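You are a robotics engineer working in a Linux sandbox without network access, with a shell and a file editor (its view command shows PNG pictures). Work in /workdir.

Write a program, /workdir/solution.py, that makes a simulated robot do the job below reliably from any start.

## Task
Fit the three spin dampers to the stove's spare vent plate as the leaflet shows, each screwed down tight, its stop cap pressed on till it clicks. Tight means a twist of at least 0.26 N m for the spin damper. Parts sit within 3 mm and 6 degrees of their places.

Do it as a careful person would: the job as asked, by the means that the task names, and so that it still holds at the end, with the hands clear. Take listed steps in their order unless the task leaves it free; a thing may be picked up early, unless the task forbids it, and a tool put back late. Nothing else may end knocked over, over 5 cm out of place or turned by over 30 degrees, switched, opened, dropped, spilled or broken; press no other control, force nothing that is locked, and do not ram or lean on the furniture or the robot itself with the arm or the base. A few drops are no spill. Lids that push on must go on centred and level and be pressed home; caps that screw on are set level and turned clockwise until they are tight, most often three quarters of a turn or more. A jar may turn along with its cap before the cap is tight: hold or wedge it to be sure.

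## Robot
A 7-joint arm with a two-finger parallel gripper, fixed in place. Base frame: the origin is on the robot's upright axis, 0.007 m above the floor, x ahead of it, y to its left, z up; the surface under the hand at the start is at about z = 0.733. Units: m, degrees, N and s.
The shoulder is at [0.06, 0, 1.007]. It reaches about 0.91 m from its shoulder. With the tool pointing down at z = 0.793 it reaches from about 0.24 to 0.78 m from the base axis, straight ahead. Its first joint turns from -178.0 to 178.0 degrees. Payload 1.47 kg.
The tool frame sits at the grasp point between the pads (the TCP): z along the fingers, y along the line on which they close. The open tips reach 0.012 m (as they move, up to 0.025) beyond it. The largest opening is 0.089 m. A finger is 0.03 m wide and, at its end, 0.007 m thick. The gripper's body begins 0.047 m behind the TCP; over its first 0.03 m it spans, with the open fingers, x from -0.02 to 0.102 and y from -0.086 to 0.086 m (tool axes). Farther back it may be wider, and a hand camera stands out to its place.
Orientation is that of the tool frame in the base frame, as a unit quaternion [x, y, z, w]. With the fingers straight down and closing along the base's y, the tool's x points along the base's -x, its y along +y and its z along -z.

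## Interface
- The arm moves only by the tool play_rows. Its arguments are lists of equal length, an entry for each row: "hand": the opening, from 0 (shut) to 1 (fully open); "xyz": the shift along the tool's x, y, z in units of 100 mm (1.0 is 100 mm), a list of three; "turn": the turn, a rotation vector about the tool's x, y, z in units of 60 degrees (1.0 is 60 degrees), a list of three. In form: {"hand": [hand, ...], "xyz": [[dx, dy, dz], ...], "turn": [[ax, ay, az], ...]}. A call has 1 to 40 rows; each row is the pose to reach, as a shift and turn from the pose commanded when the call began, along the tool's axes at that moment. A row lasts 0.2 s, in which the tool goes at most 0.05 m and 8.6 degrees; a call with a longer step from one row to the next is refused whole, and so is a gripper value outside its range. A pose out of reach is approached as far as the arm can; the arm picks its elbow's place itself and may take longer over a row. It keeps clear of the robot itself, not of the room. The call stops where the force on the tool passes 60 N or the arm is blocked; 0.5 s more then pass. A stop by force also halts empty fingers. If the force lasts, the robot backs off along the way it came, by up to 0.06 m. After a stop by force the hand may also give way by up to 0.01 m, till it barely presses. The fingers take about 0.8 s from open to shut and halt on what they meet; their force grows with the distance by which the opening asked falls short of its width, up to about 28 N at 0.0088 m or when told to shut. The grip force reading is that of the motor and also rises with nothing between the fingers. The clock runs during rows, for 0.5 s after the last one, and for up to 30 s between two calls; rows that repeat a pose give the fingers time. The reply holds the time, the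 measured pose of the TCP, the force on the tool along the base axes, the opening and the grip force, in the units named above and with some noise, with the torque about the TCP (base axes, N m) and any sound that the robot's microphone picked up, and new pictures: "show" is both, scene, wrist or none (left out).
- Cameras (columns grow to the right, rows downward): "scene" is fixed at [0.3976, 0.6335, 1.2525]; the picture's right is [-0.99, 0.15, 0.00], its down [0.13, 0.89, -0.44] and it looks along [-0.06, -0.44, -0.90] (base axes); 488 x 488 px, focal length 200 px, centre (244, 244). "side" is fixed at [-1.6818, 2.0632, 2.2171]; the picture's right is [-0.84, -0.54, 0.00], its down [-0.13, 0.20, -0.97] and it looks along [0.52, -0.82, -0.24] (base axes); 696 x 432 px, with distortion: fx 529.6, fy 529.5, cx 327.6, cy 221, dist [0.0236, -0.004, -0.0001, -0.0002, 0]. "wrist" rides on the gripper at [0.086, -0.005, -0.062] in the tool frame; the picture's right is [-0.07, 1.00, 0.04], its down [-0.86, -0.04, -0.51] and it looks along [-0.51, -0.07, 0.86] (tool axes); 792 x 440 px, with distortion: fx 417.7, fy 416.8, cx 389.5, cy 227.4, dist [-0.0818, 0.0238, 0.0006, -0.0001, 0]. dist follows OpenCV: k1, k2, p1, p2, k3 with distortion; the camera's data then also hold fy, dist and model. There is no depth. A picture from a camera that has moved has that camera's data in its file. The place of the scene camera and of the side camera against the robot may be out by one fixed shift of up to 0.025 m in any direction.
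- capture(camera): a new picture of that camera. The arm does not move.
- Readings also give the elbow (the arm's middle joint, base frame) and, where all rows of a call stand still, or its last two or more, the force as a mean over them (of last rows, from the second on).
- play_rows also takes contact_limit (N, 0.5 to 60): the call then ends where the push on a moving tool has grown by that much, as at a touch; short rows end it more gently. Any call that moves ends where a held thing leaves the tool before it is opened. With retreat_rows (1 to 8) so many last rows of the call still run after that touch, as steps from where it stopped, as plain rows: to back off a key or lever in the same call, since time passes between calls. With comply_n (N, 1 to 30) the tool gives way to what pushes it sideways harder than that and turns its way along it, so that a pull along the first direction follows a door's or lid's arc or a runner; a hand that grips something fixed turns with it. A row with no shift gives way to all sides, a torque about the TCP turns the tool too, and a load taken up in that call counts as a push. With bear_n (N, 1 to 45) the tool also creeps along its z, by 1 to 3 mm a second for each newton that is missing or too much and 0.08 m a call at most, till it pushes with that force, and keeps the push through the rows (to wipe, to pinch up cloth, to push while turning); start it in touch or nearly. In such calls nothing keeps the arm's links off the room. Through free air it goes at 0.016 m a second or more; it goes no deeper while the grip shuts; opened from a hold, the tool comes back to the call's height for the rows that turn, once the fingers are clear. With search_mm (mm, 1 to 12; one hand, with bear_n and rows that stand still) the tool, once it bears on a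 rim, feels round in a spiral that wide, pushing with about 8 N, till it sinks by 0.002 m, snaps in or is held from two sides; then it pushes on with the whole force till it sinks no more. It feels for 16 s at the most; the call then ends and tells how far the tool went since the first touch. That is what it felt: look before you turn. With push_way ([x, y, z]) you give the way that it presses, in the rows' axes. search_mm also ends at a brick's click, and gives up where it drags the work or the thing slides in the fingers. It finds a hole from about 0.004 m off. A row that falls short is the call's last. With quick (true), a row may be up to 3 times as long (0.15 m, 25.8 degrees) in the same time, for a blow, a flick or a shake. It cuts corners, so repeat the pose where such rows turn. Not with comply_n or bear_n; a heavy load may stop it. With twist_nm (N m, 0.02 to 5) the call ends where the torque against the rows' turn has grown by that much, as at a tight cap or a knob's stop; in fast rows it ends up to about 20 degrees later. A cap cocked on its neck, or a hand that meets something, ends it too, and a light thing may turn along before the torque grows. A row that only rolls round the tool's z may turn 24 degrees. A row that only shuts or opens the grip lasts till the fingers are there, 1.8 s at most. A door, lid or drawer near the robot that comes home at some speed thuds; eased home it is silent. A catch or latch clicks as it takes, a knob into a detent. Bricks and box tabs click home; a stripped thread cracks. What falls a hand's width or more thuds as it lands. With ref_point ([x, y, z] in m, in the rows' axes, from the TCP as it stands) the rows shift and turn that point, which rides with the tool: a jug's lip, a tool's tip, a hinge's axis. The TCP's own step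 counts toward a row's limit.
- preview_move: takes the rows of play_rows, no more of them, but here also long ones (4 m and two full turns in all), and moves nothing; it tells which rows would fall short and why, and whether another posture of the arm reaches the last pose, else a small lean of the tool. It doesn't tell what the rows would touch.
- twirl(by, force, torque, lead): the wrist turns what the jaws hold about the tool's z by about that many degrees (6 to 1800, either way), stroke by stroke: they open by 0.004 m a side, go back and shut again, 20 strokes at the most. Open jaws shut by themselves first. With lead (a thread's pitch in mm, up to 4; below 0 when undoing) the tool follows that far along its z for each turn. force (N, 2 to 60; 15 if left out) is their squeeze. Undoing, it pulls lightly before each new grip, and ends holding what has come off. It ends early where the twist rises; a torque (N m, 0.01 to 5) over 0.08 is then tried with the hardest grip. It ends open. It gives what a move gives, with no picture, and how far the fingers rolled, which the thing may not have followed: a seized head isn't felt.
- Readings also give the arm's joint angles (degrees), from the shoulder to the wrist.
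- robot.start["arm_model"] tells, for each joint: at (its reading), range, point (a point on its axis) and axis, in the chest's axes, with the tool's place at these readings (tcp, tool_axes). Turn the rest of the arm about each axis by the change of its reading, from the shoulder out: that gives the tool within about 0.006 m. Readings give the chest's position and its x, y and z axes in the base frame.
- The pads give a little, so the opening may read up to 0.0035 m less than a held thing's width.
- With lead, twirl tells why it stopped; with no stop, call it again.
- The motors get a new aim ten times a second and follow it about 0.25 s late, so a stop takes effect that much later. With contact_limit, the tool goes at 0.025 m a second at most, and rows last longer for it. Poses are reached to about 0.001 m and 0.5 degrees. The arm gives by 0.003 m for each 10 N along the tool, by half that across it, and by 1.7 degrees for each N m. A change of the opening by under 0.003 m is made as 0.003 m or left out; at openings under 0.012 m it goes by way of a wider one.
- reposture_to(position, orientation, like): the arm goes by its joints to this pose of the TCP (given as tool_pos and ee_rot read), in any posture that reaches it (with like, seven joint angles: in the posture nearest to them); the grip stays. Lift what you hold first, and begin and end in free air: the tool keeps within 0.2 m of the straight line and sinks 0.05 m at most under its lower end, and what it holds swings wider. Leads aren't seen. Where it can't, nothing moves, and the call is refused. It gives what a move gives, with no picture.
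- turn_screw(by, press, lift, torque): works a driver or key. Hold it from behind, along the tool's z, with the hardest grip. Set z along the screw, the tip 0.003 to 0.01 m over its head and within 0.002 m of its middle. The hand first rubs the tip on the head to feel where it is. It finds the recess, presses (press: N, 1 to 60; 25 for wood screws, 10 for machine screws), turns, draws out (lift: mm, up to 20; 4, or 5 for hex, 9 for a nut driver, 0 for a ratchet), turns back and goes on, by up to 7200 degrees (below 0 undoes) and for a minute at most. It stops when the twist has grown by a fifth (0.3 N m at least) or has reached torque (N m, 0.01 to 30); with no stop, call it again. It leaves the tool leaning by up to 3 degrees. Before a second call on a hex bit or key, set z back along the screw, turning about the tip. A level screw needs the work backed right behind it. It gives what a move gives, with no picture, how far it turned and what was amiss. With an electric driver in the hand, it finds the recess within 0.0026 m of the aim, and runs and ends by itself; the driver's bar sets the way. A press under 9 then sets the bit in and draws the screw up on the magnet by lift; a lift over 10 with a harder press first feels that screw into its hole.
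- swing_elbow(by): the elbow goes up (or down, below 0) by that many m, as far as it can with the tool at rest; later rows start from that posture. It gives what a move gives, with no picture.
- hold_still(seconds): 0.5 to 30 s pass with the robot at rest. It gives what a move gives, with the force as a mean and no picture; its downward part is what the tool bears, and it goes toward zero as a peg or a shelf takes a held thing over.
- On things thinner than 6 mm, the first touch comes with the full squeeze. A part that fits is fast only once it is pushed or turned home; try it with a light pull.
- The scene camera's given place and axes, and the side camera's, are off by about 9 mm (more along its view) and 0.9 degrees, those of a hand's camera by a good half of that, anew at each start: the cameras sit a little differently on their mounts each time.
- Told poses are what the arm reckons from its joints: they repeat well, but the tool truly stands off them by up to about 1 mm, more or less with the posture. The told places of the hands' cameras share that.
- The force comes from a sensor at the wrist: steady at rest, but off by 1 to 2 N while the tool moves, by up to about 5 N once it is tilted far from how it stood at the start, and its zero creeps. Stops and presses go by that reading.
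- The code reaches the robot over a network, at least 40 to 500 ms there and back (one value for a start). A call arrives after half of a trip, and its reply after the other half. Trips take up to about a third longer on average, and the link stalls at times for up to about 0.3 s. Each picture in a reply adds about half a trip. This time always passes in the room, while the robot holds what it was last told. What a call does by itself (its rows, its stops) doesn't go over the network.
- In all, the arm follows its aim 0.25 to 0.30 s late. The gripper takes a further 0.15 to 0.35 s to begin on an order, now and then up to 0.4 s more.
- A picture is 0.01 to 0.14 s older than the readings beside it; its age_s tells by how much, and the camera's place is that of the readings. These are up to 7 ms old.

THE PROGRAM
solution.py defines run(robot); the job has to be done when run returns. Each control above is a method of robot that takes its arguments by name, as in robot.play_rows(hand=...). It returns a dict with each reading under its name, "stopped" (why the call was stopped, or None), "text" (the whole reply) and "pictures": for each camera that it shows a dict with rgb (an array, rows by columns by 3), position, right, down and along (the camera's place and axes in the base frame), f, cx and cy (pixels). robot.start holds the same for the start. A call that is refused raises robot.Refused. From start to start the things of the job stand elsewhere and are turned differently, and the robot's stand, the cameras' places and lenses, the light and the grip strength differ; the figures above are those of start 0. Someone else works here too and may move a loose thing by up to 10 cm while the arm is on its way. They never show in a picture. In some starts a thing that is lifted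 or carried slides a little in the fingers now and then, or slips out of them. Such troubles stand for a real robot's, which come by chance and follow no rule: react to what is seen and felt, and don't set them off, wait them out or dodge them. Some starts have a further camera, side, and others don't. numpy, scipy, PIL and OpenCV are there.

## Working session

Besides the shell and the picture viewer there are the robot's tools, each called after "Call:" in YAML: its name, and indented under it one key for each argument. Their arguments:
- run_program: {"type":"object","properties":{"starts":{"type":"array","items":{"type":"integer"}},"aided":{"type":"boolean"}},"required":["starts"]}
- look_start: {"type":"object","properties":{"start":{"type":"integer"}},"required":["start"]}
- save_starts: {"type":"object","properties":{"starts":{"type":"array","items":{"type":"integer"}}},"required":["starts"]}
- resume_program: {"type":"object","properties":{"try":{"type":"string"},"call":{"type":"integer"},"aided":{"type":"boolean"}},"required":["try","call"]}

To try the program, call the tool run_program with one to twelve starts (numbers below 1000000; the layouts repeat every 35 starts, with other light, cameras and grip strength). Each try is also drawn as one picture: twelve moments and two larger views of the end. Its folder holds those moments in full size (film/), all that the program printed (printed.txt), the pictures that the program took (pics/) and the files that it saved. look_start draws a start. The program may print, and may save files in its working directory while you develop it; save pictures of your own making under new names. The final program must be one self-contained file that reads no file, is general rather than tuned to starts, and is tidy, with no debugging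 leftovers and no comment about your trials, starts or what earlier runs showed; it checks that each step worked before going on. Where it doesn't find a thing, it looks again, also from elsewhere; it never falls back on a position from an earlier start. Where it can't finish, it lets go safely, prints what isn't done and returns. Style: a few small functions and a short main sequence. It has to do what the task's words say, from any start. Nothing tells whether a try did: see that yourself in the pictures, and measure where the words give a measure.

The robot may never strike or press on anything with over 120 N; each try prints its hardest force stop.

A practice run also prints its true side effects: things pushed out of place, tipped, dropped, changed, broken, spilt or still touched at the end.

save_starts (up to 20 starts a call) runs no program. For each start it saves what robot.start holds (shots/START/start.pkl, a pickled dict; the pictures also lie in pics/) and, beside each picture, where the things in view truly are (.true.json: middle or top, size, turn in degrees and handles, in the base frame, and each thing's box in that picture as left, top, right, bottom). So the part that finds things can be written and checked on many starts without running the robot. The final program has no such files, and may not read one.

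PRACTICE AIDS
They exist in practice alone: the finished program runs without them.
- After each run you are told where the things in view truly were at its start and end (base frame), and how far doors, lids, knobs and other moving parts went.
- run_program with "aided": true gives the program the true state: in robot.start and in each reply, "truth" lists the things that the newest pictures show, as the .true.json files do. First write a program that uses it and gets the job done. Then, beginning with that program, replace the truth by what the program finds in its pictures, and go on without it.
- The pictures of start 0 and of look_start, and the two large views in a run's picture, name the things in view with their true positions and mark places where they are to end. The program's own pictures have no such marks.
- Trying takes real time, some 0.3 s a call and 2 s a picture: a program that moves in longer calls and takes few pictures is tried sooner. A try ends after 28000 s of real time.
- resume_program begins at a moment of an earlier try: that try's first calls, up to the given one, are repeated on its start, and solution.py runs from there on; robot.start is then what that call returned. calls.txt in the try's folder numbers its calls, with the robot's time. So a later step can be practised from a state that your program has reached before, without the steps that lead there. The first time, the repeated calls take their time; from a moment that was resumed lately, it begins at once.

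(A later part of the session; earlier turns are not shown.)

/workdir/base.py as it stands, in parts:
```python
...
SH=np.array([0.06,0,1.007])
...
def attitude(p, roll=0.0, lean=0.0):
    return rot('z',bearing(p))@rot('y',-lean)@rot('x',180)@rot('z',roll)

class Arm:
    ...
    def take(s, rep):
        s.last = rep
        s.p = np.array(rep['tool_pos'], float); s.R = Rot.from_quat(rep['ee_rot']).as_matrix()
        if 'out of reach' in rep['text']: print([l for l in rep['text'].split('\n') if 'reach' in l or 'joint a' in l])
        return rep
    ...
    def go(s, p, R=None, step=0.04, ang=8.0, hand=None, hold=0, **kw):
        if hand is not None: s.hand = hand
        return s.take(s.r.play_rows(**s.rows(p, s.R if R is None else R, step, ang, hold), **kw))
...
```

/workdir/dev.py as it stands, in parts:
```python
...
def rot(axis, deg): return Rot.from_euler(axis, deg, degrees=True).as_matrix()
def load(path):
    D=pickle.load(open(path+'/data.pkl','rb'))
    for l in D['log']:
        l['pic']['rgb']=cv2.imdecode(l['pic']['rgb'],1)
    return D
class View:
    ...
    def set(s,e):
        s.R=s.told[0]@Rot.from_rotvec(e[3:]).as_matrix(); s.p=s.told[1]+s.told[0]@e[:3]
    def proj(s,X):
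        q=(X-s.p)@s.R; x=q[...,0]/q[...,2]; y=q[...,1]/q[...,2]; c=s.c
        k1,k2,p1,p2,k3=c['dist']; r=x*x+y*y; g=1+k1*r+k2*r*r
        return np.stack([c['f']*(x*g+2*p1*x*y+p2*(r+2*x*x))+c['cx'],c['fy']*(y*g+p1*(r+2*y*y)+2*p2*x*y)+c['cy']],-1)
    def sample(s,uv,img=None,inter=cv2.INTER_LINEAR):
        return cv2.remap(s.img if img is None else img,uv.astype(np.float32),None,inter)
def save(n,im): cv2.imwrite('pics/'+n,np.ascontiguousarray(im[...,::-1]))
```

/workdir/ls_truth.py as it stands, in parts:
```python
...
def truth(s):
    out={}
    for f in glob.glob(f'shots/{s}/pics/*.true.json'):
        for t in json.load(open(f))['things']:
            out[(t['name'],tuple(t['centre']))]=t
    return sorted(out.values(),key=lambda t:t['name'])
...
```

View /workdir/pics/a.png

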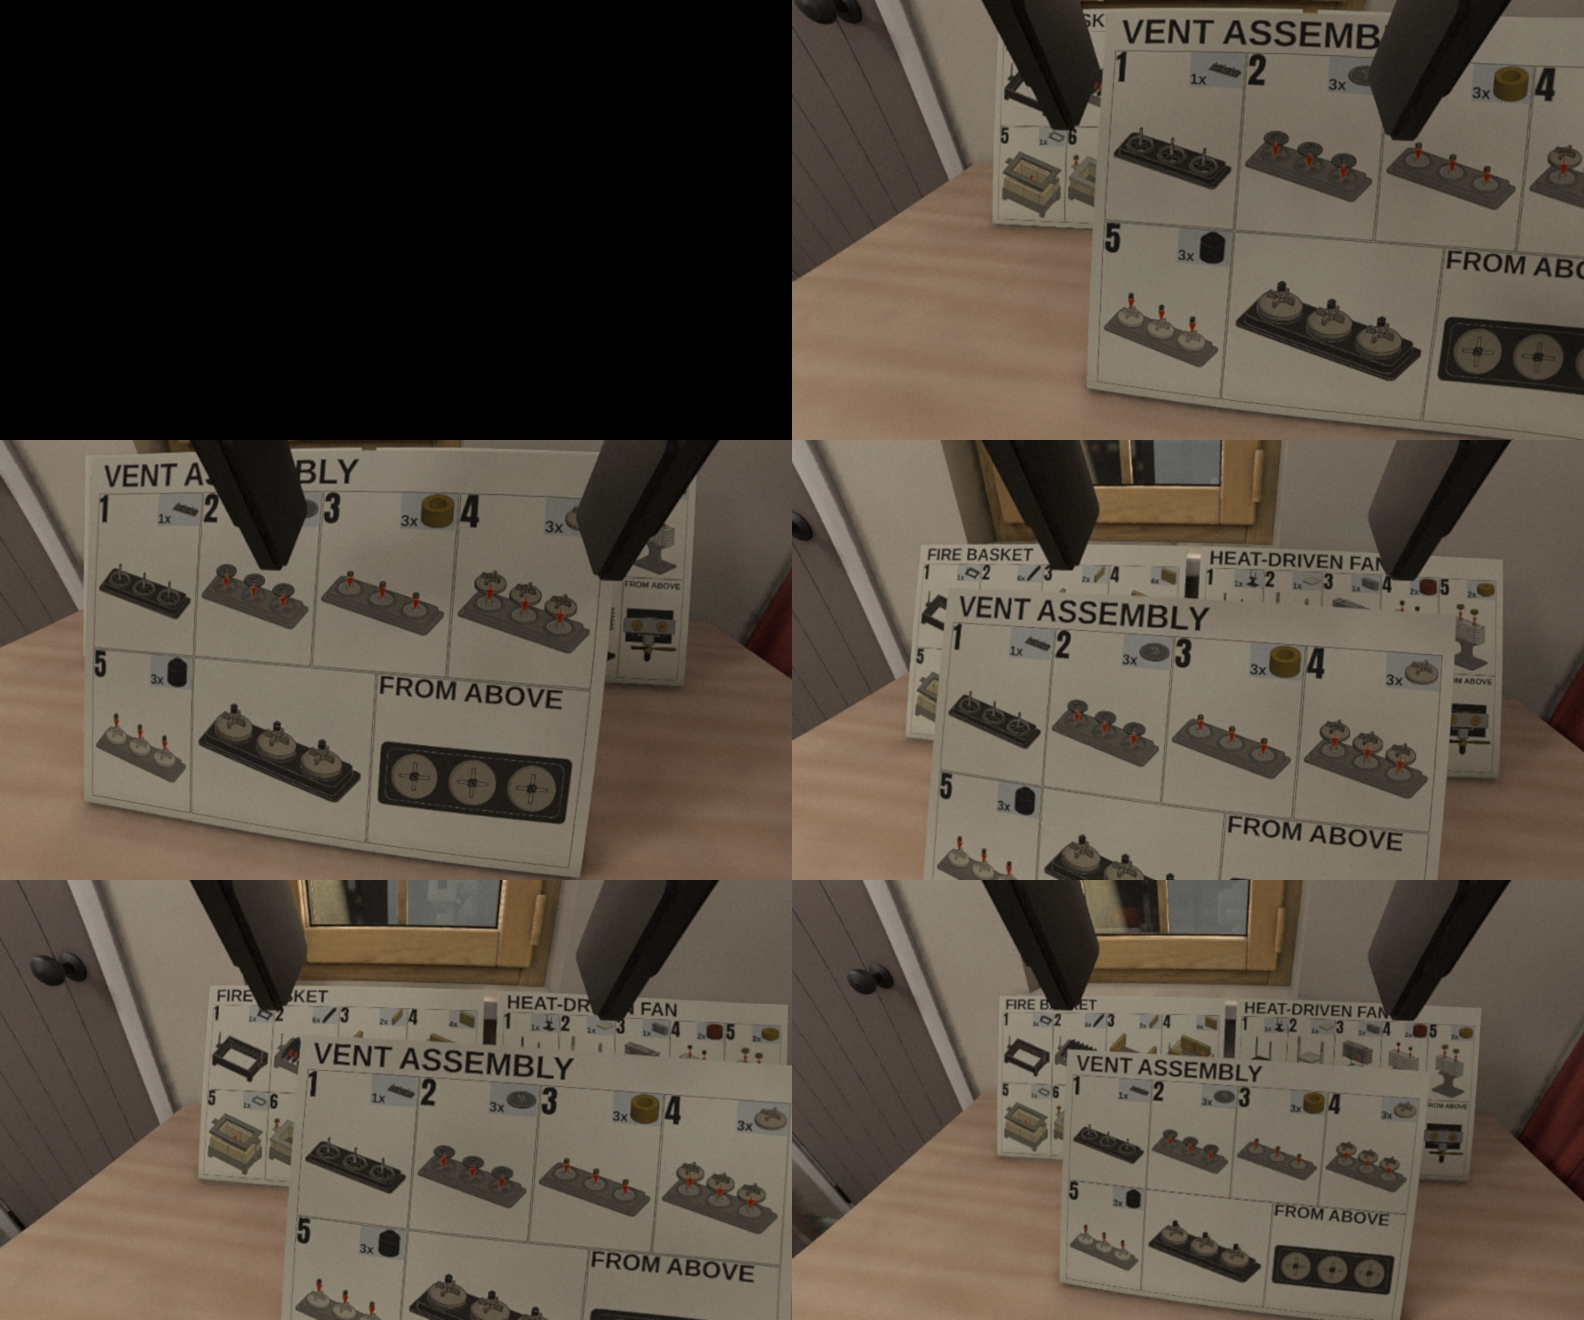

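```bash
cd /workdir; rm pics/*.png; python3 - <<'E'
from dev import *
D=load('runs/004_start2'); V=[View(l) for l in D['log']]
pl=[t for t in D['truth'] if t['name']=='vent plate'][0]
R=rot('z',pl['yaw'])
rows=[]
for i in (5,):
    gx,gy=np.meshgrid((np.arange(1200)-600)/3000,(240-np.arange(480))/3000)
    X=np.stack([gx,gy,0*gx],-1)@R.T+[*pl['centre'][:2],0.772]
    rows.append(V[i].sample(V[i].proj(X),V[i].rgb))
r=[]
for k in (19,20,28,34,40,41):
    v=V[k]; uv=v.proj(np.array(v.l['tag'][1])); h=100 if 'sp' in v.l['tag'][0] else 33.3
    gx,gy=np.meshgrid(np.linspace(-h,h,400),np.linspace(-h,h,400))
    r.append(v.sample(np.stack([gx,gy],-1)+uv,v.rgb,cv2.INTER_CUBIC))
rows+= [np.hstack(r[:3]),np.hstack(r[3:])]
save('a.png',np.vstack(rows))
E
```

```text
(no output)
```

View /workdir/pics/a.png

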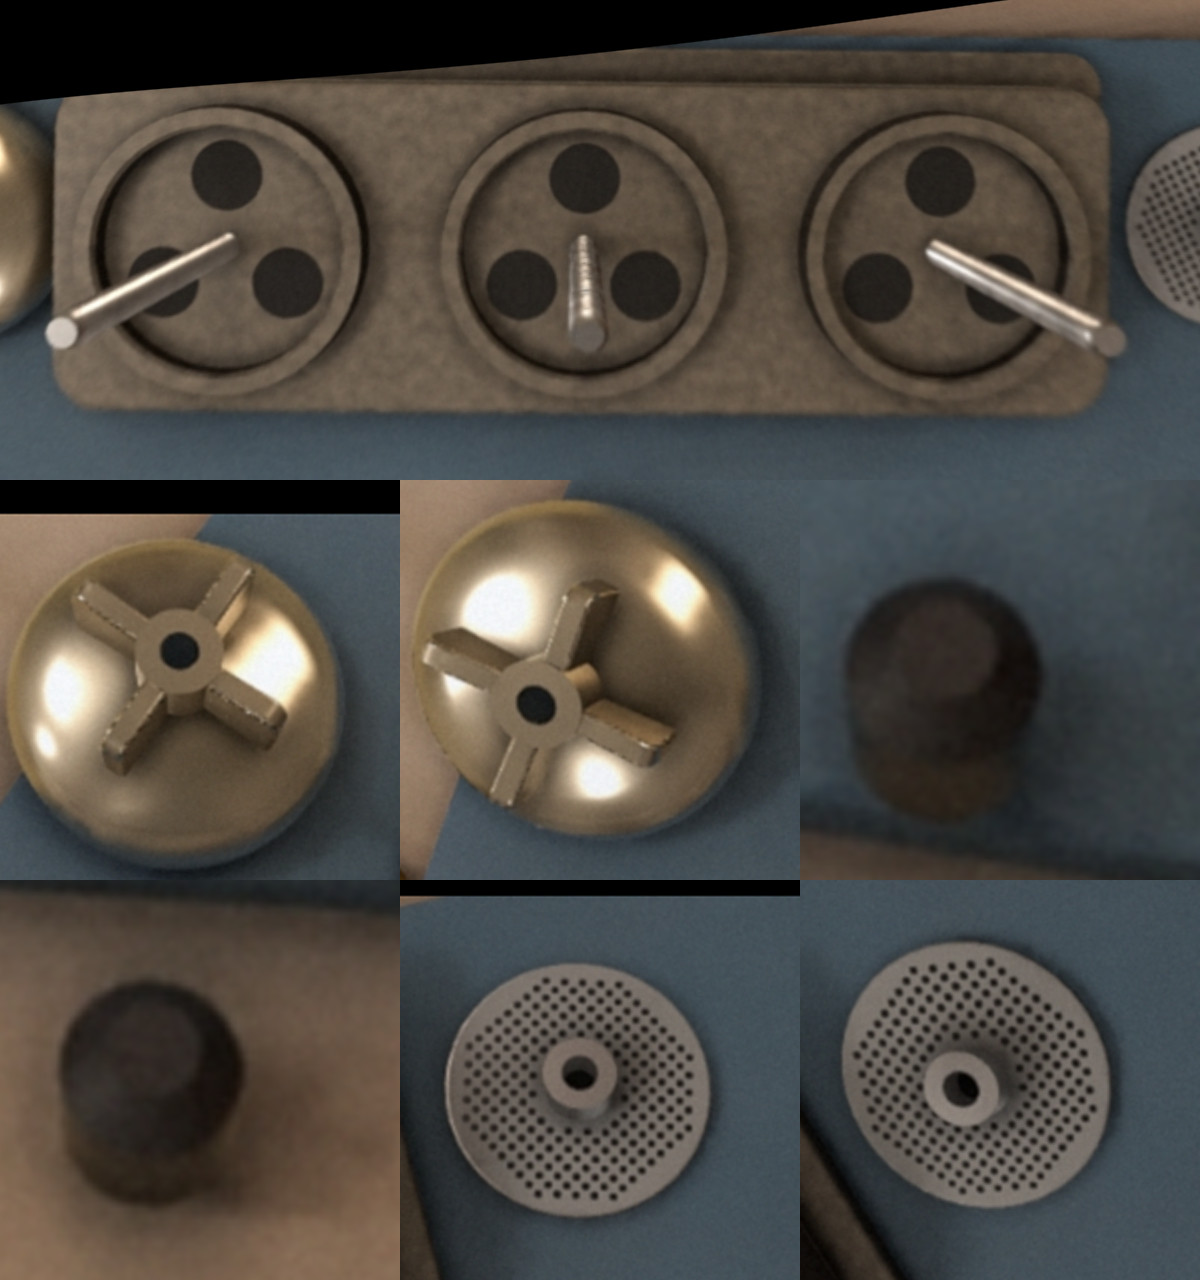

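```bash
cd /workdir; cat >> dev.py <<'E'
from scipy.optimize import least_squares
def circle(c,r,n=24):
    a=np.linspace(0,2*np.pi,n,endpoint=False); u=np.stack([np.cos(a),np.sin(a),0*a],1)
    return np.asarray(c)+r*u, np.stack([-np.sin(a),np.cos(a),0*a],1)
def line(a,b,n=8):
    a=np.asarray(a,float);b=np.asarray(b,float);t=(np.arange(n)[:,None]+.5)/n
    return a+(b-a)*t, np.tile((b-a)/np.linalg.norm(b-a),(n,1))
def cat(L): return np.vstack([l[0] for l in L]),np.vstack([l[1] for l in L])
def search(v,P,T,L,sign=0):
    uv=v.proj(P); t=v.proj(P+T*1e-4)-uv; t/=np.linalg.norm(t,axis=1)[:,None]; n=np.stack([-t[:,1],t[:,0]],1)
    k=np.arange(-L-.5,L+.51,.25)
    prof=v.sample(uv[:,None]+n[:,None]*k[:,None],inter=cv2.INTER_CUBIC)
    d=prof[:,4:]-prof[:,:-4]; g=np.linalg.norm(d,axis=2) if not sign else np.maximum(sign*d.sum(2),0)/1.7
    k=k[2:-2]; j=np.argmax(g*np.exp(-(k/L)**2*.5),1)
    w=g**2*(abs(k-k[j][:,None])<=1.0); off=(w*k).sum(1)/(w.sum(1)+1e-9)
    ok=(uv[:,0]>L+3)&(uv[:,0]<789-L)&(uv[:,1]>L+3)&(uv[:,1]<437-L)&(g.max(1)>.25)
    return uv+n*off[:,None],n,ok
def fit(model,x,V,Ls=(12,8,5,3,2,2),sign=0,prior=lambda x:[]):
    x=np.array(x,float)
    for L in Ls:
        M=[search(v,*model(x,v),L,sign) for v in V]
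        def res(x): return np.concatenate([((v.proj(model(x,v)[0])-m[0])*m[1]).sum(1)*m[2] for v,m in zip(V,M)]+[prior(x)])
        r=least_squares(res,x,loss='cauchy',f_scale=L/6,x_scale=1e-3,max_nfev=15); x=r.x
    return x,np.median(abs(r.fun[r.fun!=0]))
def vents(pitch,ro,rh):
    return cat([circle([k*pitch+ro*np.cos(a),ro*np.sin(a),0],rh,16) for k in(-1,0,1) for a in np.radians([90,210,330])])
def place(m,p,R): return m[0]@R.T+p, m[1]@R.T
E
cat > cal.py <<'E'
from dev import *
def calib(path,verbose=True):
    D=load(path); V=[View(l) for l in D['log']]
    pl=[t for t in D['truth'] if t['name']=='vent plate'][0]; s=pl['size'][0]/.34
    def model(x,v):
        v.set(x[7:13]); return place(vents(*x[4:7]),x[:3],rot('z',np.degrees(x[3])))
    x0=[*pl['centre'][:2],pl['foot_top_z'][0]+.03*s,np.radians(pl['yaw']),.104*s,.021*s,.010*s]+[0]*6
    U=[v for v in V if v.l['tag'] in('high','survey','plate','stud')]
    x,e=fit(model,x0,U,(20,14,10,6,3,2,2),sign=1,prior=lambda x:np.r_[x[7:10]/.005,x[10:]/.01]*.3)
    if verbose:
      print(path,'s',s,'err',e,'pos-true',(x[:3]-[*pl['centre'][:2],pl['foot_top_z'][0]])*1e3,np.degrees(x[3]),'shape',x[4:7]*1e3/s,'cam',x[7:10]*1e3,np.degrees(x[10:]))
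      for v in U:
        y,e=fit(lambda y,v:model(np.r_[y,x[3:]],v),x[:3],[v],(3,2,2),sign=1); print('  ',v.l['tag'],(y-x[:3])*1e3,round(e,2))
    for v in V: v.set(x[7:])
    return D,V,x,s
if __name__=='__main__':
  for p in ('runs/004_start2','runs/004_start9'):
    D,V,x,s=calib(p); R=rot('z',np.degrees(x[3])); U=V[4:12]
    for name,y0 in (('ring out',[.041,.005]),('ring in',[.035,.005]),('stud top',[.0038,.056])):
        y,e=fit(lambda y,v:place(cat([circle([k*x[4],0,y[1]],y[0]) for k in(-1,0,1)]),x[:3],R),np.array(y0)*s,U,(4,3,2,1.5,1.5)); print(name,y*1e3/s,e)
E
python3 cal.py
```

```text
runs/004_start2 s 1.0735294117647058 err 0.10529687442119566 pos-true [ 0.14  0.38 27.98] -48.20018420684017 shape [105.05  21.01  10.27] cam [ 3.39 -2.54  4.31] [-0.02  0.56 -0.15]
   high [-0.24 -0.01 -0.29] 0.15
   survey [-0.14  0.3  -0.33] 0.07
   survey [-0.15  0.11  0.14] 0.1
   survey [ 0.19  0.15 -0.22] 0.06
   plate [ 0.16  0.03 -0.11] 0.09
   plate [-0.01  0.05  0.12] 0.08
   plate [-0.09 -0.01 -0.12] 0.09
   plate [ 0.04  0.2  -0.32] 0.07
   plate [ 0.04 -0.01 -0.06] 0.07
   plate [ 0.2  -0.12 -0.25] 0.11
   stud [-0.   -0.03  0.01] 0.07
   stud [-0.02  0.24  0.31] 0.07
ring out [41.11  4.57] 0.16344763327199885
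ring in [35.76  3.2 ] 0.2225203956516624
stud top [ 3.1  59.78] 0.25746109056101363
runs/004_start9 s 0.9529411764705882 err 0.2147428254617612 pos-true [-1.21  0.31 25.23] -50.35414663044147 shape [104.69  20.95  10.34] cam [-0.05  0.33  1.72] [ 0.21  0.04 -0.31]
   high [-0.25  0.1   0.39] 0.07
   survey [ 0.14  0.12 -0.04] 0.05
   survey [-0.38  0.31  0.86] 0.06
   survey [-0.22  0.13  0.17] 0.05
   plate [-0.08  0.02  0.01] 0.11
   plate [ 0.06 -0.19  0.01] 0.07
   plate [-0.11  0.14  0.18] 0.07
   plate [ 0.22  0.09 -0.55] 0.06
   plate [ 0.4  -0.25 -0.12] 0.1
   plate [ 0.27 -0.27 -0.14] 0.08
   stud [-0.19  0.05 -0.22] 0.07
   stud [-0.15  0.33 -0.  ] 0.06
ring out [40.91  4.67] 0.28751259237321775
ring in [35.75  3.16] 0.31128740222091833
stud top [ 3.06 59.56] 0.4227390975723854
```

```bash
cd /workdir; cat > shp.py <<'E'
from cal import *
for p in ('runs/004_start2','runs/004_start9'):
    D,V,x,s=calib(p,False); print(p,x[:5].round(5).tolist())
    for k in range(12,48,3):
        name,c=V[k].l['tag']; t=[t for t in D['truth'] if t['centre']==c][0]; U=V[k:k+3]
        if t['tilt']: continue
        top=np.array([c[0],c[1],t['foot_top_z'][1]])
        if name=='stop cap':
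            y,e=fit(lambda y,v:cat([circle(y[:3],y[3]),circle(y[:3]-[0,0,y[4]],y[5])]),[*top,.004,.005,.008*s],U,(3,2,1.5))
            print(name,y[:3].round(5).tolist(),(y[:3]-top)*1e3,y[3:]*1e3/s,round(e,2)); continue
        y,e=fit(lambda y,v:circle(y[:3],y[3]),[*top,.004],U,(5,3,2,1.5),sign=1)
        out=[name,y[:3].round(5).tolist(),(y[:3]-top)*1e3,'hole',y[3:]*1e3/s]
        z,e=fit(lambda z,v:circle(y[:3],z[0]),[.0087*s],U,(2,1.5,1.5)); out+=['hub',z*1e3/s]
        if name!='brass collar':
            z,e=fit(lambda z,v:circle(y[:3]-[0,0,z[1]],z[0],48),np.array([.034,.009] if 'screen' in name else [.042,.03])*s,U,(4,3,2,1.5)); out+=['rim',z*1e3/s,round(e,2)]
        if name=='spin damper':
            def wings(z,v):
                return cat([place(cat([line([.012,z[1],0],[.024,z[1],0]),line([.012,-z[1],0],[.024,-z[1],0]),line([z[2],-.001,-.001],[z[2],.001,-.001],3)]),y[:3],rot('z',np.degrees(z[0])+90*j)) for j in range(4)])
            z,e=fit(wings,[np.radians(t['yaw']),.0025,.027*s],U,(3,2,1.5)); out+=['wing',round(np.degrees(z[0])-t['yaw'],1),z[1:]*1e3/s]
        print(*out)
E
python3 shp.py
python3 - <<'E'
from dev import *
D=load('runs/004_start2')
ims=[l['pic']['rgb'][250:,50:650] for l in D['log'][-4:]]
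im=np.vstack([np.hstack(ims[:2]),np.hstack(ims[2:])])
save('a.png',(255*(im/255)**.55).astype(np.uint8))
E
```

```text
runs/004_start2 [0.51614, 0.44038, 0.77798, -0.84125, 0.11278]
brass collar [0.16727, 0.64782, 0.74938] [ 0.27 -0.18  0.38] hole [4.27] hub [8.43]
spin damper [0.27047, 0.68396, 0.78452] [-0.53 -0.04 -0.48] hole [4.13] hub [9.52] rim [42.47 28.12] 0.63 wing -0.2 [ 2.62 27.1 ]
spin damper [0.3654, 0.61083, 0.7848] [-0.6  -0.17 -0.2 ] hole [4.12] hub [9.55] rim [42.05 25.56] 0.43 wing 0.1 [ 2.59 26.34]
brass collar [0.35002, 0.38991, 0.74902] [ 0.02 -0.09  0.02] hole [4.23] hub [8.57]
stop cap [0.3938, 0.37178, 0.76792] [-0.2  -0.22 -0.08] [4.   4.32 7.94] 0.19
brass collar [0.43788, 0.36432, 0.76066] [-0.12  0.32  0.66] hole [4.21] hub [8.61]
stop cap [0.40927, 0.30858, 0.75701] [ 0.27 -0.42  0.01] [4.07 4.66 7.9 ] 0.13
stop cap [0.46216, 0.29884, 0.76759] [ 0.16 -0.16 -0.41] [3.98 4.17 7.96] 0.19
spark screen [0.67319, 0.26967, 0.76196] [0.19 0.67 0.96] hole [4.23] hub [9.08] rim [33.98  9.02] 0.12
spark screen [0.7456, 0.15567, 0.76202] [-0.4   0.67  1.02] hole [4.23] hub [9.06] rim [33.94  9.07] 0.28
spark screen [0.62559, 0.1069, 0.76159] [-0.41 -0.1   0.59] hole [4.2] hub [9.11] rim [34.03  9.14] 0.13
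runs/004_start9 [0.46479, 0.44831, 0.76923, -0.87885, 0.09976]
spin damper [0.24981, 0.53616, 0.77531] [-0.19  0.16 -0.69] hole [4.19] hub [9.56] rim [42.27 25.4 ] 0.55 wing -0.1 [ 2.54 25.43]
stop cap [0.26402, 0.47707, 0.76037] [-0.98  0.07  0.37] [3.95 4.02 7.96] 0.17
spin damper [0.33579, 0.63452, 0.77498] [-1.21  0.52 -1.02] hole [4.22] hub [9.5] rim [42.15 25.58] 0.39 wing 0.1 [ 2.56 25.87]
brass collar [0.25185, 0.42051, 0.74088] [-0.15 -0.49 -1.12] hole [4.36] hub [8.46]
brass collar [0.32116, 0.44939, 0.75373] [ 0.16  0.39 -0.27] hole [4.36] hub [8.52]
brass collar [0.32218, 0.41985, 0.75385] [ 0.18 -0.15 -0.15] hole [4.32] hub [8.49]
stop cap [0.45619, 0.31559, 0.7613] [ 0.19 -0.41  1.3 ] [3.98 4.17 7.91] 0.14
spark screen [0.6648, 0.30423, 0.75497] [-0.2   0.23 -0.03] hole [4.37] hub [8.99] rim [33.79  8.81] 0.26
spark screen [0.72883, 0.18032, 0.74343] [-0.17  0.32  0.43] hole [4.33] hub [9.06] rim [33.72  8.76] 0.34
spark screen [0.61691, 0.14538, 0.75516] [-0.09  0.38  0.16] hole [4.35] hub [9.02] rim [33.82  8.96] 0.31
```

View /workdir/pics/a.png

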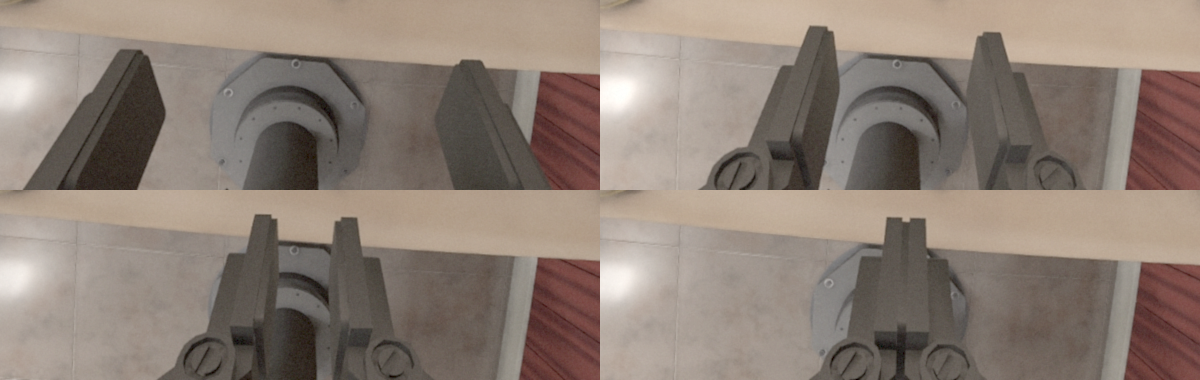

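```bash
cd /workdir
cat base.py > solution.py; cat >> solution.py <<'E'
np.set_printoptions(suppress=True,precision=2,linewidth=200)
def posture(p,R):
    w=p-0.247*R[:,2]-SH; j1=np.degrees(np.arctan2(w[1],w[0])); Q=rot('z',-j1)@R
    lean=np.arctan2(Q[0,2],-Q[2,2])
    r=np.hypot(*w[:2])-0.076*np.cos(lean); h=w[2]-0.076*np.sin(lean); d=min(np.hypot(r,h),0.648)
    el=np.degrees(np.arccos((.2977**2+.3512**2-d*d)/(2*.2977*.3512))); sh=np.degrees(np.arccos((.2977**2+d*d-.3512**2)/(2*.2977*d)))
    j2=90-np.degrees(np.arctan2(h,r))-sh-10.16; j4=202.9-el
    return [j1,j2,0,j4,0,180-j2-j4-np.degrees(lean),np.degrees(np.arctan2(-Q[1,0],-Q[1,1]))]
def run(robot):
    a = Arm(robot); Z=np.array([0,0,1.])
    def err(p,R,tag=''):
        print(tag,(a.p-p)*1e3,Rot.from_matrix(R.T@a.R).as_rotvec(degrees=True),a.last['time_s'])
    def jump(p,R):
        L=posture(p,R)
        a.take(robot.reposture_to(position=list(p),orientation=list(Rot.from_matrix(R).as_quat()),like=L)); err(p,R,'jump'); print(np.array(L),a.last['joint angles'])
    p=np.array([0.56,0.25,0.95]); R=attitude(p,0); jump(p,R)
    p=np.array([0.56,0.23,0.85]); R=attitude(p,90); jump(p,R)
    for i in range(3): a.go(a.p,a.R); err(p,R,'still')
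    for i in range(4): a.go(p,R,hold=1); err(p,R,'fix')
    for i in range(3): p=p-Z*0.01; a.go(a.p-Z*0.01,a.R); err(p,R,'rel')
    for h in (0,0.2,0.33,0.6,0.8):
        a.go(p*[1,1,0]+Z*.785,R,hand=h,hold=4)
        r=a.go(a.p-Z*.03,R,step=0.002,contact_limit=3); print(h,r['width'],a.p[2],r['wrist_force'],r['stopped'])
    print(r['text'])
    a.go(a.p,a.R); print(a.p[2],a.last['wrist_force'])
    for i in range(4): a.go(a.p-Z*.001,a.R); print(a.p[2],a.last['wrist_force'])
    a.go(a.p+Z*.1)
    print(robot.preview_move(hand=[1],xyz=[[0,3,0]],turn=[[0,0,0]]))
E
```

```text
(no output)
```

Call:
run_program:
  starts: [2]
  aided: true

```text
start 2: the program ran to its end; ended at 40 s after 29 calls; force stops 0; side effects: none; picture: runs/005_start2/film.png
truly, at the start (base frame, m): vent plate middle [0.516, 0.44, 0.796], turned -48.0 degrees; spark screen middle [0.626, 0.107, 0.756], turned 106.0 degrees; spark screen middle [0.673, 0.269, 0.756], turned -110.0 degrees; brass collar middle [0.35, 0.39, 0.744], turned -10.0 degrees; spark screen middle [0.746, 0.155, 0.756], turned 15.0 degrees; brass collar middle [0.438, 0.364, 0.755], turned 57.0 degrees; spin damper middle [0.207, 0.527, 0.763], turned 36.0 degrees; stop cap middle [0.394, 0.372, 0.759], turned -173.0 degrees; spin damper middle [0.366, 0.611, 0.767], turned 118.0 degrees; stop cap middle [0.462, 0.299, 0.759], turned 45.0 degrees; spin damper middle [0.271, 0.684, 0.767], turned 132.0 degrees; stop cap middle [0.409, 0.309, 0.747], turned 62.0 degrees; damper parts board middle [0.488, 0.415, 0.744], turned -48.0 degrees; damper leaflet middle [0.714, 0.604, 0.871], turned -51.0 degrees
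truly, at the end (base frame, m): vent plate middle [0.516, 0.44, 0.796], turned -48.0 degrees; spark screen middle [0.626, 0.107, 0.756], turned 106.0 degrees; spark screen middle [0.673, 0.269, 0.756], turned -110.0 degrees; spark screen middle [0.746, 0.155, 0.756], turned 15.0 degrees; brass collar middle [0.438, 0.364, 0.755], turned 57.0 degrees; spin damper middle [0.207, 0.527, 0.763], turned 36.0 degrees; stop cap middle [0.394, 0.372, 0.759], turned -173.0 degrees; spin damper middle [0.366, 0.611, 0.767], turned 118.0 degrees; stop cap middle [0.462, 0.299, 0.759], turned 45.0 degrees; spin damper middle [0.271, 0.684, 0.767], turned 132.0 degrees; damper parts board middle [0.488, 0.415, 0.744], turned -48.0 degrees; brown mailer right inner wall middle [0.545, 0.261, 0.47], turned to 0.0 degrees (shut 90.0, open 0.0); damper leaflet middle [0.714, 0.604, 0.871], turned -51.0 degrees; brown mailer right outer wall middle [0.553, 0.318, 0.47], turned to -0.0 degrees (shut 90.0, open 0.0); spice tin middle [0.695, 0.159, 0.489], turned -36.0 degrees; brown mailer right front ear middle [0.479, 0.335, 0.47], turned to -0.0 degrees (shut 90.0, open 0.0)
truly, parts that move: brown mailer right inner wall turns from 90 (shut) to 0 (open) degrees: 0 at the start, 0 to 0 on the way, 0 at the end; brown mailer right outer wall turns from 90 (shut) to 0 (open) degrees: -0 at the start, -0 to -0 on the way, -0 at the end; brown mailer right front ear turns from 90 (shut) to 0 (open) degrees: -0 at the start, -0 to -0 on the way, -0 at the end
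ext': 'every row is in reach', 'every row is in reach': '', 'truth': [{'name': 'vent plate', 'centre': [0.516, 0.44, 0.796], 'size': [0.365, 0.129, 0.092], 'yaw': -48.0, 'tilt': 0, 'foot_top_z': [0.75, 0.842]}, {'name': 'spark screen', 'centre': [0.626, 0.107, 0.756], 'size': [0.073, 0.073, 0.012], 'yaw': 106.0, 'tilt': 0, 'foot_top_z': [0.75, 0.761]}, {'name': 'spark screen', 'centre': [0.673, 0.269, 0.756], 'size': [0.073, 0.073, 0.012], 'yaw': -110.0, 'tilt': 0, 'foot_top_z': [0.75, 0.761]}, {'name': 'brass collar', 'centre': [0.35, 0.39, 0.744], 'size': [0.018, 0.018, 0.011], 'yaw': -10.0, 'tilt': 0, 'foot_top_z': [0.738, 0.749]}, {'name': 'spark screen', 'centre': [0.746, 0.155, 0.756], 'size': [0.073, 0.073, 0.012], 'yaw': 15.0, 'tilt': 0, 'foot_top_z': [0.75, 0.761]}, {'name': 'brass collar', 'centre': [0.438, 0.364, 0.755], 'size': [0.018, 0.018, 0.011], 'yaw': 57.0, 'tilt': 0, 'foot_top_z': [0.75, 0.76]}, {'name': 'spin damper', 'centre': [0.207, 0.527, 0.763], 'size': [0.09, 0.09, 0.035], 'yaw': 36.0, 'tilt': 9, 'foot_top_z': [0.738, 0.789]}, {'name': 'stop cap', 'centre': [0.394, 0.372, 0.759], 'size': [0.017, 0.017, 0.018], 'yaw': -173.0, 'tilt': 0, 'foot_top_z': [0.75, 0.768]}, {'name': 'spin damper', 'centre': [0.366, 0.611, 0.767], 'size': [0.09, 0.09, 0.035], 'yaw': 118.0, 'tilt': 0, 'foot_top_z': [0.75, 0.785]}, {'name': 'stop cap', 'centre': [0.462, 0.299, 0.759], 'size': [0.017, 0.017, 0.018], 'yaw': 45.0, 'tilt': 0, 'foot_top_z': [0.75, 0.768]}, {'name': 'spin damper', 'centre': [0.271, 0.684, 0.767], 'size': [0.09, 0.09, 0.035], 'yaw': 132.0, 'tilt': 0, 'foot_top_z': [0.75, 0.785]}, {'name': 'stop cap', 'centre': [0.409, 0.309, 0.747], 'size': [0.017, 0.017, 0.018], 'yaw': 62.0, 'tilt': 0, 'foot_top_z': [0.738, 0.757]}, {'name': 'damper parts board',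 'centre': [0.488, 0.415, 0.744], 'size': [0.741, 0.215, 0.011], 'yaw': -48.0, 'tilt': 0, 'foot_top_z': [0.738, 0.75]}, {'name': 'brown mailer right inner wall', 'centre': [0.545, 0.261, 0.47], 'handles': [[0.542, 0.244, 0.47]], 'moves': 'turns', 'axis': [-0.99, 0.14, 0.0], 'pivot': [0.548, 0.286, 0.47], 'now': 0.0, 'shut_open': [90.0, 0.0]}, {'name': 'damper leaflet', 'centre': [0.714, 0.604, 0.871], 'size': [0.42, 0.193, 0.265], 'yaw': -51.0, 'tilt': 0, 'foot_top_z': [0.738, 1.004]}, {'name': 'brown mailer right outer wall', 'centre': [0.553, 0.318, 0.47], 'moves': 'turns', 'axis': [-0.99, 0.14, 0.0], 'pivot': [0.556, 0.343, 0.47], 'now': -0.0, 'shut_open': [90.0, 0.0]}], 'pictures': {}}
```

```bash
cd /workdir; head -22 $(ls -d runs/* | tail -1)/printed.txt
```

```text
jump [-0.2  0.   0.4] [-0.09 -0.14  0.08] 3.4
[26.57 17.78  0.   96.96  0.   65.26 -0.  ] [27.1, 17.8, -0.5, 96.9, 0.0, 65.4, 0.1]
jump [-0.3 -0.2 -0.4] [-0.06 -0.1   0.05] 6.0
[ 24.7   22.74   0.   107.09   0.    50.17  90.  ] [25.1, 22.8, -0.5, 107.0, 0.4, 50.3, 89.7]
still [-0.2 -0.2  0. ] [-0.06 -0.1  -0.05] 6.8
still [-0.2 -0.2 -0.1] [-0.06 -0.1  -0.05] 7.6
still [-0.2 -0.2 -0.1] [-0.06 -0.1  -0.05] 8.4
fix [ 0.5  0.5 -0.1] [-0.06 -0.1  -0.05] 9.4
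fix [-0.4 -0.3  0. ] [-0.01  0.41  0.05] 10.4
fix [-0.3 -0.2  0. ] [-0.06 -0.1  -0.11] 11.4
fix [0.6 0.5 0. ] [-0.06 -0.1  -0.11] 12.5
rel [ 0.1 -0.1  0.4] [ 0.13 -0.22 -0.05] 13.3
rel [0.4 0.4 0.5] [ 0.13 -0.22 -0.05] 14.1
rel [0.8 0.6 0.5] [ 0.13 -0.22 -0.05] 14.9
0 0.0 0.7743 [-0.5, -0.2, 0.6] stopped in row 8: the force on the tool changed by as much as was asked; the commanded pose now lies on the row's line, as far along as the tool got
0.2 0.018 0.7753 [-0.2, -0.2, 0.5] stopped in row 8: the force on the tool changed by as much as was asked; the commanded pose now lies on the row's line, as far along as the tool got
0.33 0.0287 0.775 [-0.2, 0.0, 0.6] stopped in row 8: the force on the tool changed by as much as was asked; the commanded pose now lies on the row's line, as far along as the tool got
0.6 0.0528 0.7723 [-0.3, -0.2, 0.4] stopped in row 9: the force on the tool changed by as much as was asked; the commanded pose now lies on the row's line, as far along as the tool got
0.8 0.0708 0.7684 [0.0, 0.4, 0.4] stopped in row 12: the force on the tool changed by as much as was asked; the commanded pose now lies on the row's line, as far along as the tool got
time_s: 34.8
tool_pos: [0.5603, 0.2297, 0.7684]
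ee_rot: [0.841, -0.54, 0.0, 0.0]
```

```bash
cd /workdir; sed -n 23,42p runs/005_start2/printed.txt | cut -c1-150 | tail -8
cat > base.py <<'E'
import numpy as np, cv2, pickle
from scipy.spatial.transform import Rotation as Rot
np.set_printoptions(suppress=True,precision=2,linewidth=200)
SH=np.array([0.06,0,1.007]); Z=np.array([0,0,1.])
LOG=open('log.txt','w')
def log(*a): print(*a,file=LOG,flush=True)
def rot(axis, deg):
    return Rot.from_euler(axis, deg, degrees=True).as_matrix()
def bearing(p): return np.degrees(np.arctan2(p[1]-SH[1],p[0]-SH[0]))
def attitude(p, roll=0.0, lean=0.0):
    return rot('z',bearing(p))@rot('y',-lean)@rot('x',180)@rot('z',roll)
def tip(w): return np.sqrt(.055**2-(w/2-.0085)**2)-.03
def posture(p,R):
    w=p-0.247*R[:,2]-SH; j1=np.degrees(np.arctan2(w[1],w[0])); Q=rot('z',-j1)@R
    lean=np.arctan2(Q[0,2],-Q[2,2])
    r=np.hypot(*w[:2])-0.076*np.cos(lean); h=w[2]-0.076*np.sin(lean); d=min(np.hypot(r,h),0.648)
    el=np.degrees(np.arccos((.2977**2+.3512**2-d*d)/(2*.2977*.3512))); sh=np.degrees(np.arccos((.2977**2+d*d-.3512**2)/(2*.2977*d)))
    j2=90-np.degrees(np.arctan2(h,r))-sh-10.16; j4=202.9-el
    return [j1,j2,0,j4,0,180-j2-j4-np.degrees(lean),np.degrees(np.arctan2(-Q[1,0],-Q[1,1]))]
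class Arm:
    def __init__(s, robot):
        s.r = robot; s.hand = 1.0; s.log=[]; s.truth={}
        s.take(robot.start); s.p,s.R=s.mp,s.mR
    def take(s, rep, tag=None):
        s.last = rep
        s.mp = np.array(rep['tool_pos'], float); s.mR = Rot.from_quat(rep['ee_rot']).as_matrix()
        if 'out of reach' in rep['text']: log([l for l in rep['text'].split('\n') if 'reach' in l or 'joint a' in l])
        if 'wrist' in rep['pictures'] and tag:
            pic=dict(rep['pictures']['wrist']); pic['rgb']=cv2.imencode('.png',pic['rgb'])[1]
            s.log.append(dict(tag=tag,pic=pic,aim=(s.p,s.R),**{k:v for k,v in rep.items() if k!='pictures'}))
        for t in rep.get('truth',[]):
            if not any(k[0]==t['name'] and np.linalg.norm(np.subtract(k[1],t['centre']))<0.01 for k in s.truth): s.truth[(t['name'],tuple(t['centre']))]=t
        return rep
    def say(s,tag,near=None):
        r=s.last
        extra=[l for l in r['text'].split('\n') if not l.startswith(('time','tool_pos','ee_rot','wrist_f','ft_t','width','gripper_f','joint','elbow','chest','truth','mean f','picture'))]
        log(tag,'t',r['time_s'],'z %.4f'%s.mp[2],'e',(s.mp-s.p)*1e3,Rot.from_matrix(s.R.T@s.mR).as_rotvec(degrees=True),'F',r['wrist_force'],'T',r['ft_torque'],'w',r['width'],r['gripper_force'],'j7',r['joint angles'][6],[e[:220] for e in extra])
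        if near: log('     ',[(t['centre'],t['yaw'],t['tilt']) for t in r.get('truth',[]) if t['name']==near and np.hypot(*(t['centre']-s.mp)[:2])<.04])
    def jump(s,p,R):
        s.p,s.R=np.array(p),R
        return s.take(s.r.reposture_to(position=list(p),orientation=list(Rot.from_matrix(R).as_quat()),like=posture(p,R)))
    def go(s, p=None, R=None, step=0.03, ang=8.0, width=None, hold=0, tag=None, **kw):
        if width is not None: s.hand = min(1,width/.089)
        p=s.p if p is None else np.array(p); R=s.R if R is None else R
        d = s.R.T @ (p - s.p); w = Rot.from_matrix(s.R.T @ R).as_rotvec(degrees=True)
        n = int(max(1, np.ceil(np.linalg.norm(d) / step), np.ceil(np.linalg.norm(w) / ang)))
        t = [(i + 1) / n for i in range(n)] + [1.0] * (hold+(2 if tag else 0))
        if tag: kw['show']='wrist'
        rep=s.r.play_rows(hand=[s.hand] * len(t), xyz=[list(d * k * 10) for k in t], turn=[list(w*k/60) for k in t], **kw)
        if rep['stopped'] or 'bear_n' in kw or 'comply_n' in kw: s.p=np.array(rep['tool_pos']); s.R=R if np.linalg.norm(w)<1 else Rot.from_quat(rep['ee_rot']).as_matrix()
        else: s.p,s.R=p,R
        return s.take(rep,tag)
    def things(s,n): return [t for t in s.truth.values() if t['name']==n]
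    def dump(s): pickle.dump(dict(log=s.log,truth=list(s.truth.values())),open('data.pkl','wb'))
E
cat base.py > solution.py; cat >> solution.py <<'E'
S=1.0741
PL=np.array([0.51614, 0.44038, 0.77798]); U=np.array([np.cos(-0.84125),np.sin(-0.84125),0])
def run(robot):
    a = Arm(robot)
    def pick(top,depth,w,R,name):
        p=np.array(top)+Z*(tip(w)-depth)
        a.jump(p*[1,1,0]+Z*.92,R); a.go(p+Z*.04,width=w+.014,tag='pre'); a.say('pre')
        a.go(p,step=.01,contact_limit=5); a.say('at')
        a.go(width=0,tag='shut'); a.say('shut',name)
        a.go(p*[1,1,0]+Z*.92,tag='held'); a.say('held',name)
        return tip(w)-depth
    def put(k,up,h,name,floor,off=(0,0,0)):
        st=PL+U*k*.11278+Z*.06*S+off
        R=attitude(st,0)
        a.jump(st*[1,1,0]+Z*.92,R); a.go(st+Z*(h+up+.006),tag='over'); a.say('over',name)
        log('touch would be',st[2]+h+up,'end',PL[2]+floor+h+up)
        a.go(a.p-Z*.016,step=.002,contact_limit=4,tag='in'); a.say('in',name)
        if a.last['stopped']:
            a.go(hold=5,bear_n=6,search_mm=4,tag='searched'); a.say('search',name)
        a.go(a.p*[1,1,0]+Z*(PL[2]+floor+h+up-.002),step=.004,contact_limit=6,tag='down'); a.say('down',name)
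    def leave(w,name):
        a.go(width=w+.012); a.go(a.p*[1,1,0]+Z*.92,tag='left'); a.say('left',name)
    t=[0.67319, 0.26967, 0.76196]
    up=pick(t,.008,.0193,attitude(t,0),'spark screen'); put(0,up,.011*S,'spark screen',0); leave(.0193,'spark screen')
    t=[0.43788, 0.36432, 0.76066]
    up=pick(t,.008,.0183,attitude(t,-150),'brass collar'); put(0,up,.010*S,'brass collar',.011*S); leave(.0183,'brass collar')
    t=[0.3654, 0.61083, 0.7848]
    up=pick(t,.012,.057,rot('z',118)@rot('x',180),'spin damper'); put(0,up,.033*S,'spin damper',.004*S)
    a.dump()
E
```

```text
chest axes: [[1.0, 0.0, 0.0], [0.0, 1.0, 0.0], [0.0, 0.0, 1.0]]
stopped in row 12: the force on the tool changed by as much as was asked; the commanded pose now lies on the row's line, as far along as the tool got
0.7684 [-0.1, 0.1, 0.3]
0.7683 [-0.3, -0.2, 2.0]
0.7682 [-1.0, -0.4, 4.3]
0.7681 [-1.9, -1.1, 5.9]
0.768 [-2.5, -1.3, 7.6]
{'stopped': None, 'text': 'every row is in reach', 'every row is in reach': '', 'truth': [{'name': 'vent plate', 'centre': [0.516, 0.44, 0.796], 'size
```

Call:
run_program:
  starts: [2]
  aided: true

```text
start 2: the program ran to its end; ended at 68 s after 31 calls; force stops 0; side effects: dp plate is still touched; picture: runs/006_start2/film.png
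truly, at the start (base frame, m): vent plate middle [0.516, 0.44, 0.796], turned -48.0 degrees; spark screen middle [0.626, 0.107, 0.756], turned 106.0 degrees; spark screen middle [0.673, 0.269, 0.756], turned -110.0 degrees; brass collar middle [0.35, 0.39, 0.744], turned -10.0 degrees; spark screen middle [0.746, 0.155, 0.756], turned 15.0 degrees; brass collar middle [0.438, 0.364, 0.755], turned 57.0 degrees; spin damper middle [0.207, 0.527, 0.763], turned 36.0 degrees; stop cap middle [0.394, 0.372, 0.759], turned -173.0 degrees; spin damper middle [0.366, 0.611, 0.767], turned 118.0 degrees; stop cap middle [0.462, 0.299, 0.759], turned 45.0 degrees; spin damper middle [0.271, 0.684, 0.767], turned 132.0 degrees; stop cap middle [0.409, 0.309, 0.747], turned 62.0 degrees; damper parts board middle [0.488, 0.415, 0.744], turned -48.0 degrees; damper leaflet middle [0.714, 0.604, 0.871], turned -51.0 degrees
truly, at the end (base frame, m): vent plate middle [0.516, 0.44, 0.796], turned -48.0 degrees; spark screen middle [0.626, 0.107, 0.756], turned 106.0 degrees; spark screen middle [0.517, 0.441, 0.783], turned -90.0 degrees; brass collar middle [0.35, 0.39, 0.744], turned -10.0 degrees; spark screen middle [0.746, 0.155, 0.756], turned 15.0 degrees; brass collar middle [0.517, 0.44, 0.795], turned -93.0 degrees; spin damper middle [0.207, 0.527, 0.763], turned 36.0 degrees; stop cap middle [0.394, 0.372, 0.759], turned -173.0 degrees; spin damper middle [0.365, 0.612, 0.767], turned 118.0 degrees; stop cap middle [0.462, 0.299, 0.759], turned 45.0 degrees; spin damper middle [0.271, 0.684, 0.767], turned 132.0 degrees; damper parts board middle [0.488, 0.415, 0.744], turned -48.0 degrees; damper leaflet middle [0.714, 0.604, 0.871], turned -51.0 degrees; brown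 mailer front wall middle [0.492, 0.441, 0.47], turned to 0.0 degrees (shut 90.0, open 0.0); brown mailer right front ear middle [0.479, 0.335, 0.47], turned to -0.0 degrees (shut 90.0, open 0.0); brown mailer right outer wall middle [0.553, 0.318, 0.47], turned to -0.0 degrees (shut 90.0, open 0.0)
truly, parts that move: brown mailer right inner wall turns from 90 (shut) to 0 (open) degrees: 0 at the start, 0 to 0 on the way, 0 at the end; brown mailer right outer wall turns from 90 (shut) to 0 (open) degrees: -0 at the start, -0 to -0 on the way, -0 at the end; brown mailer right front ear turns from 90 (shut) to 0 (open) degrees: -0 at the start, -0 to -0 on the way, -0 at the end; brown mailer front wall turns from 90 (shut) to 0 (open) degrees: 0 at the start, 0 to 0 on the way, 0 at the end
```

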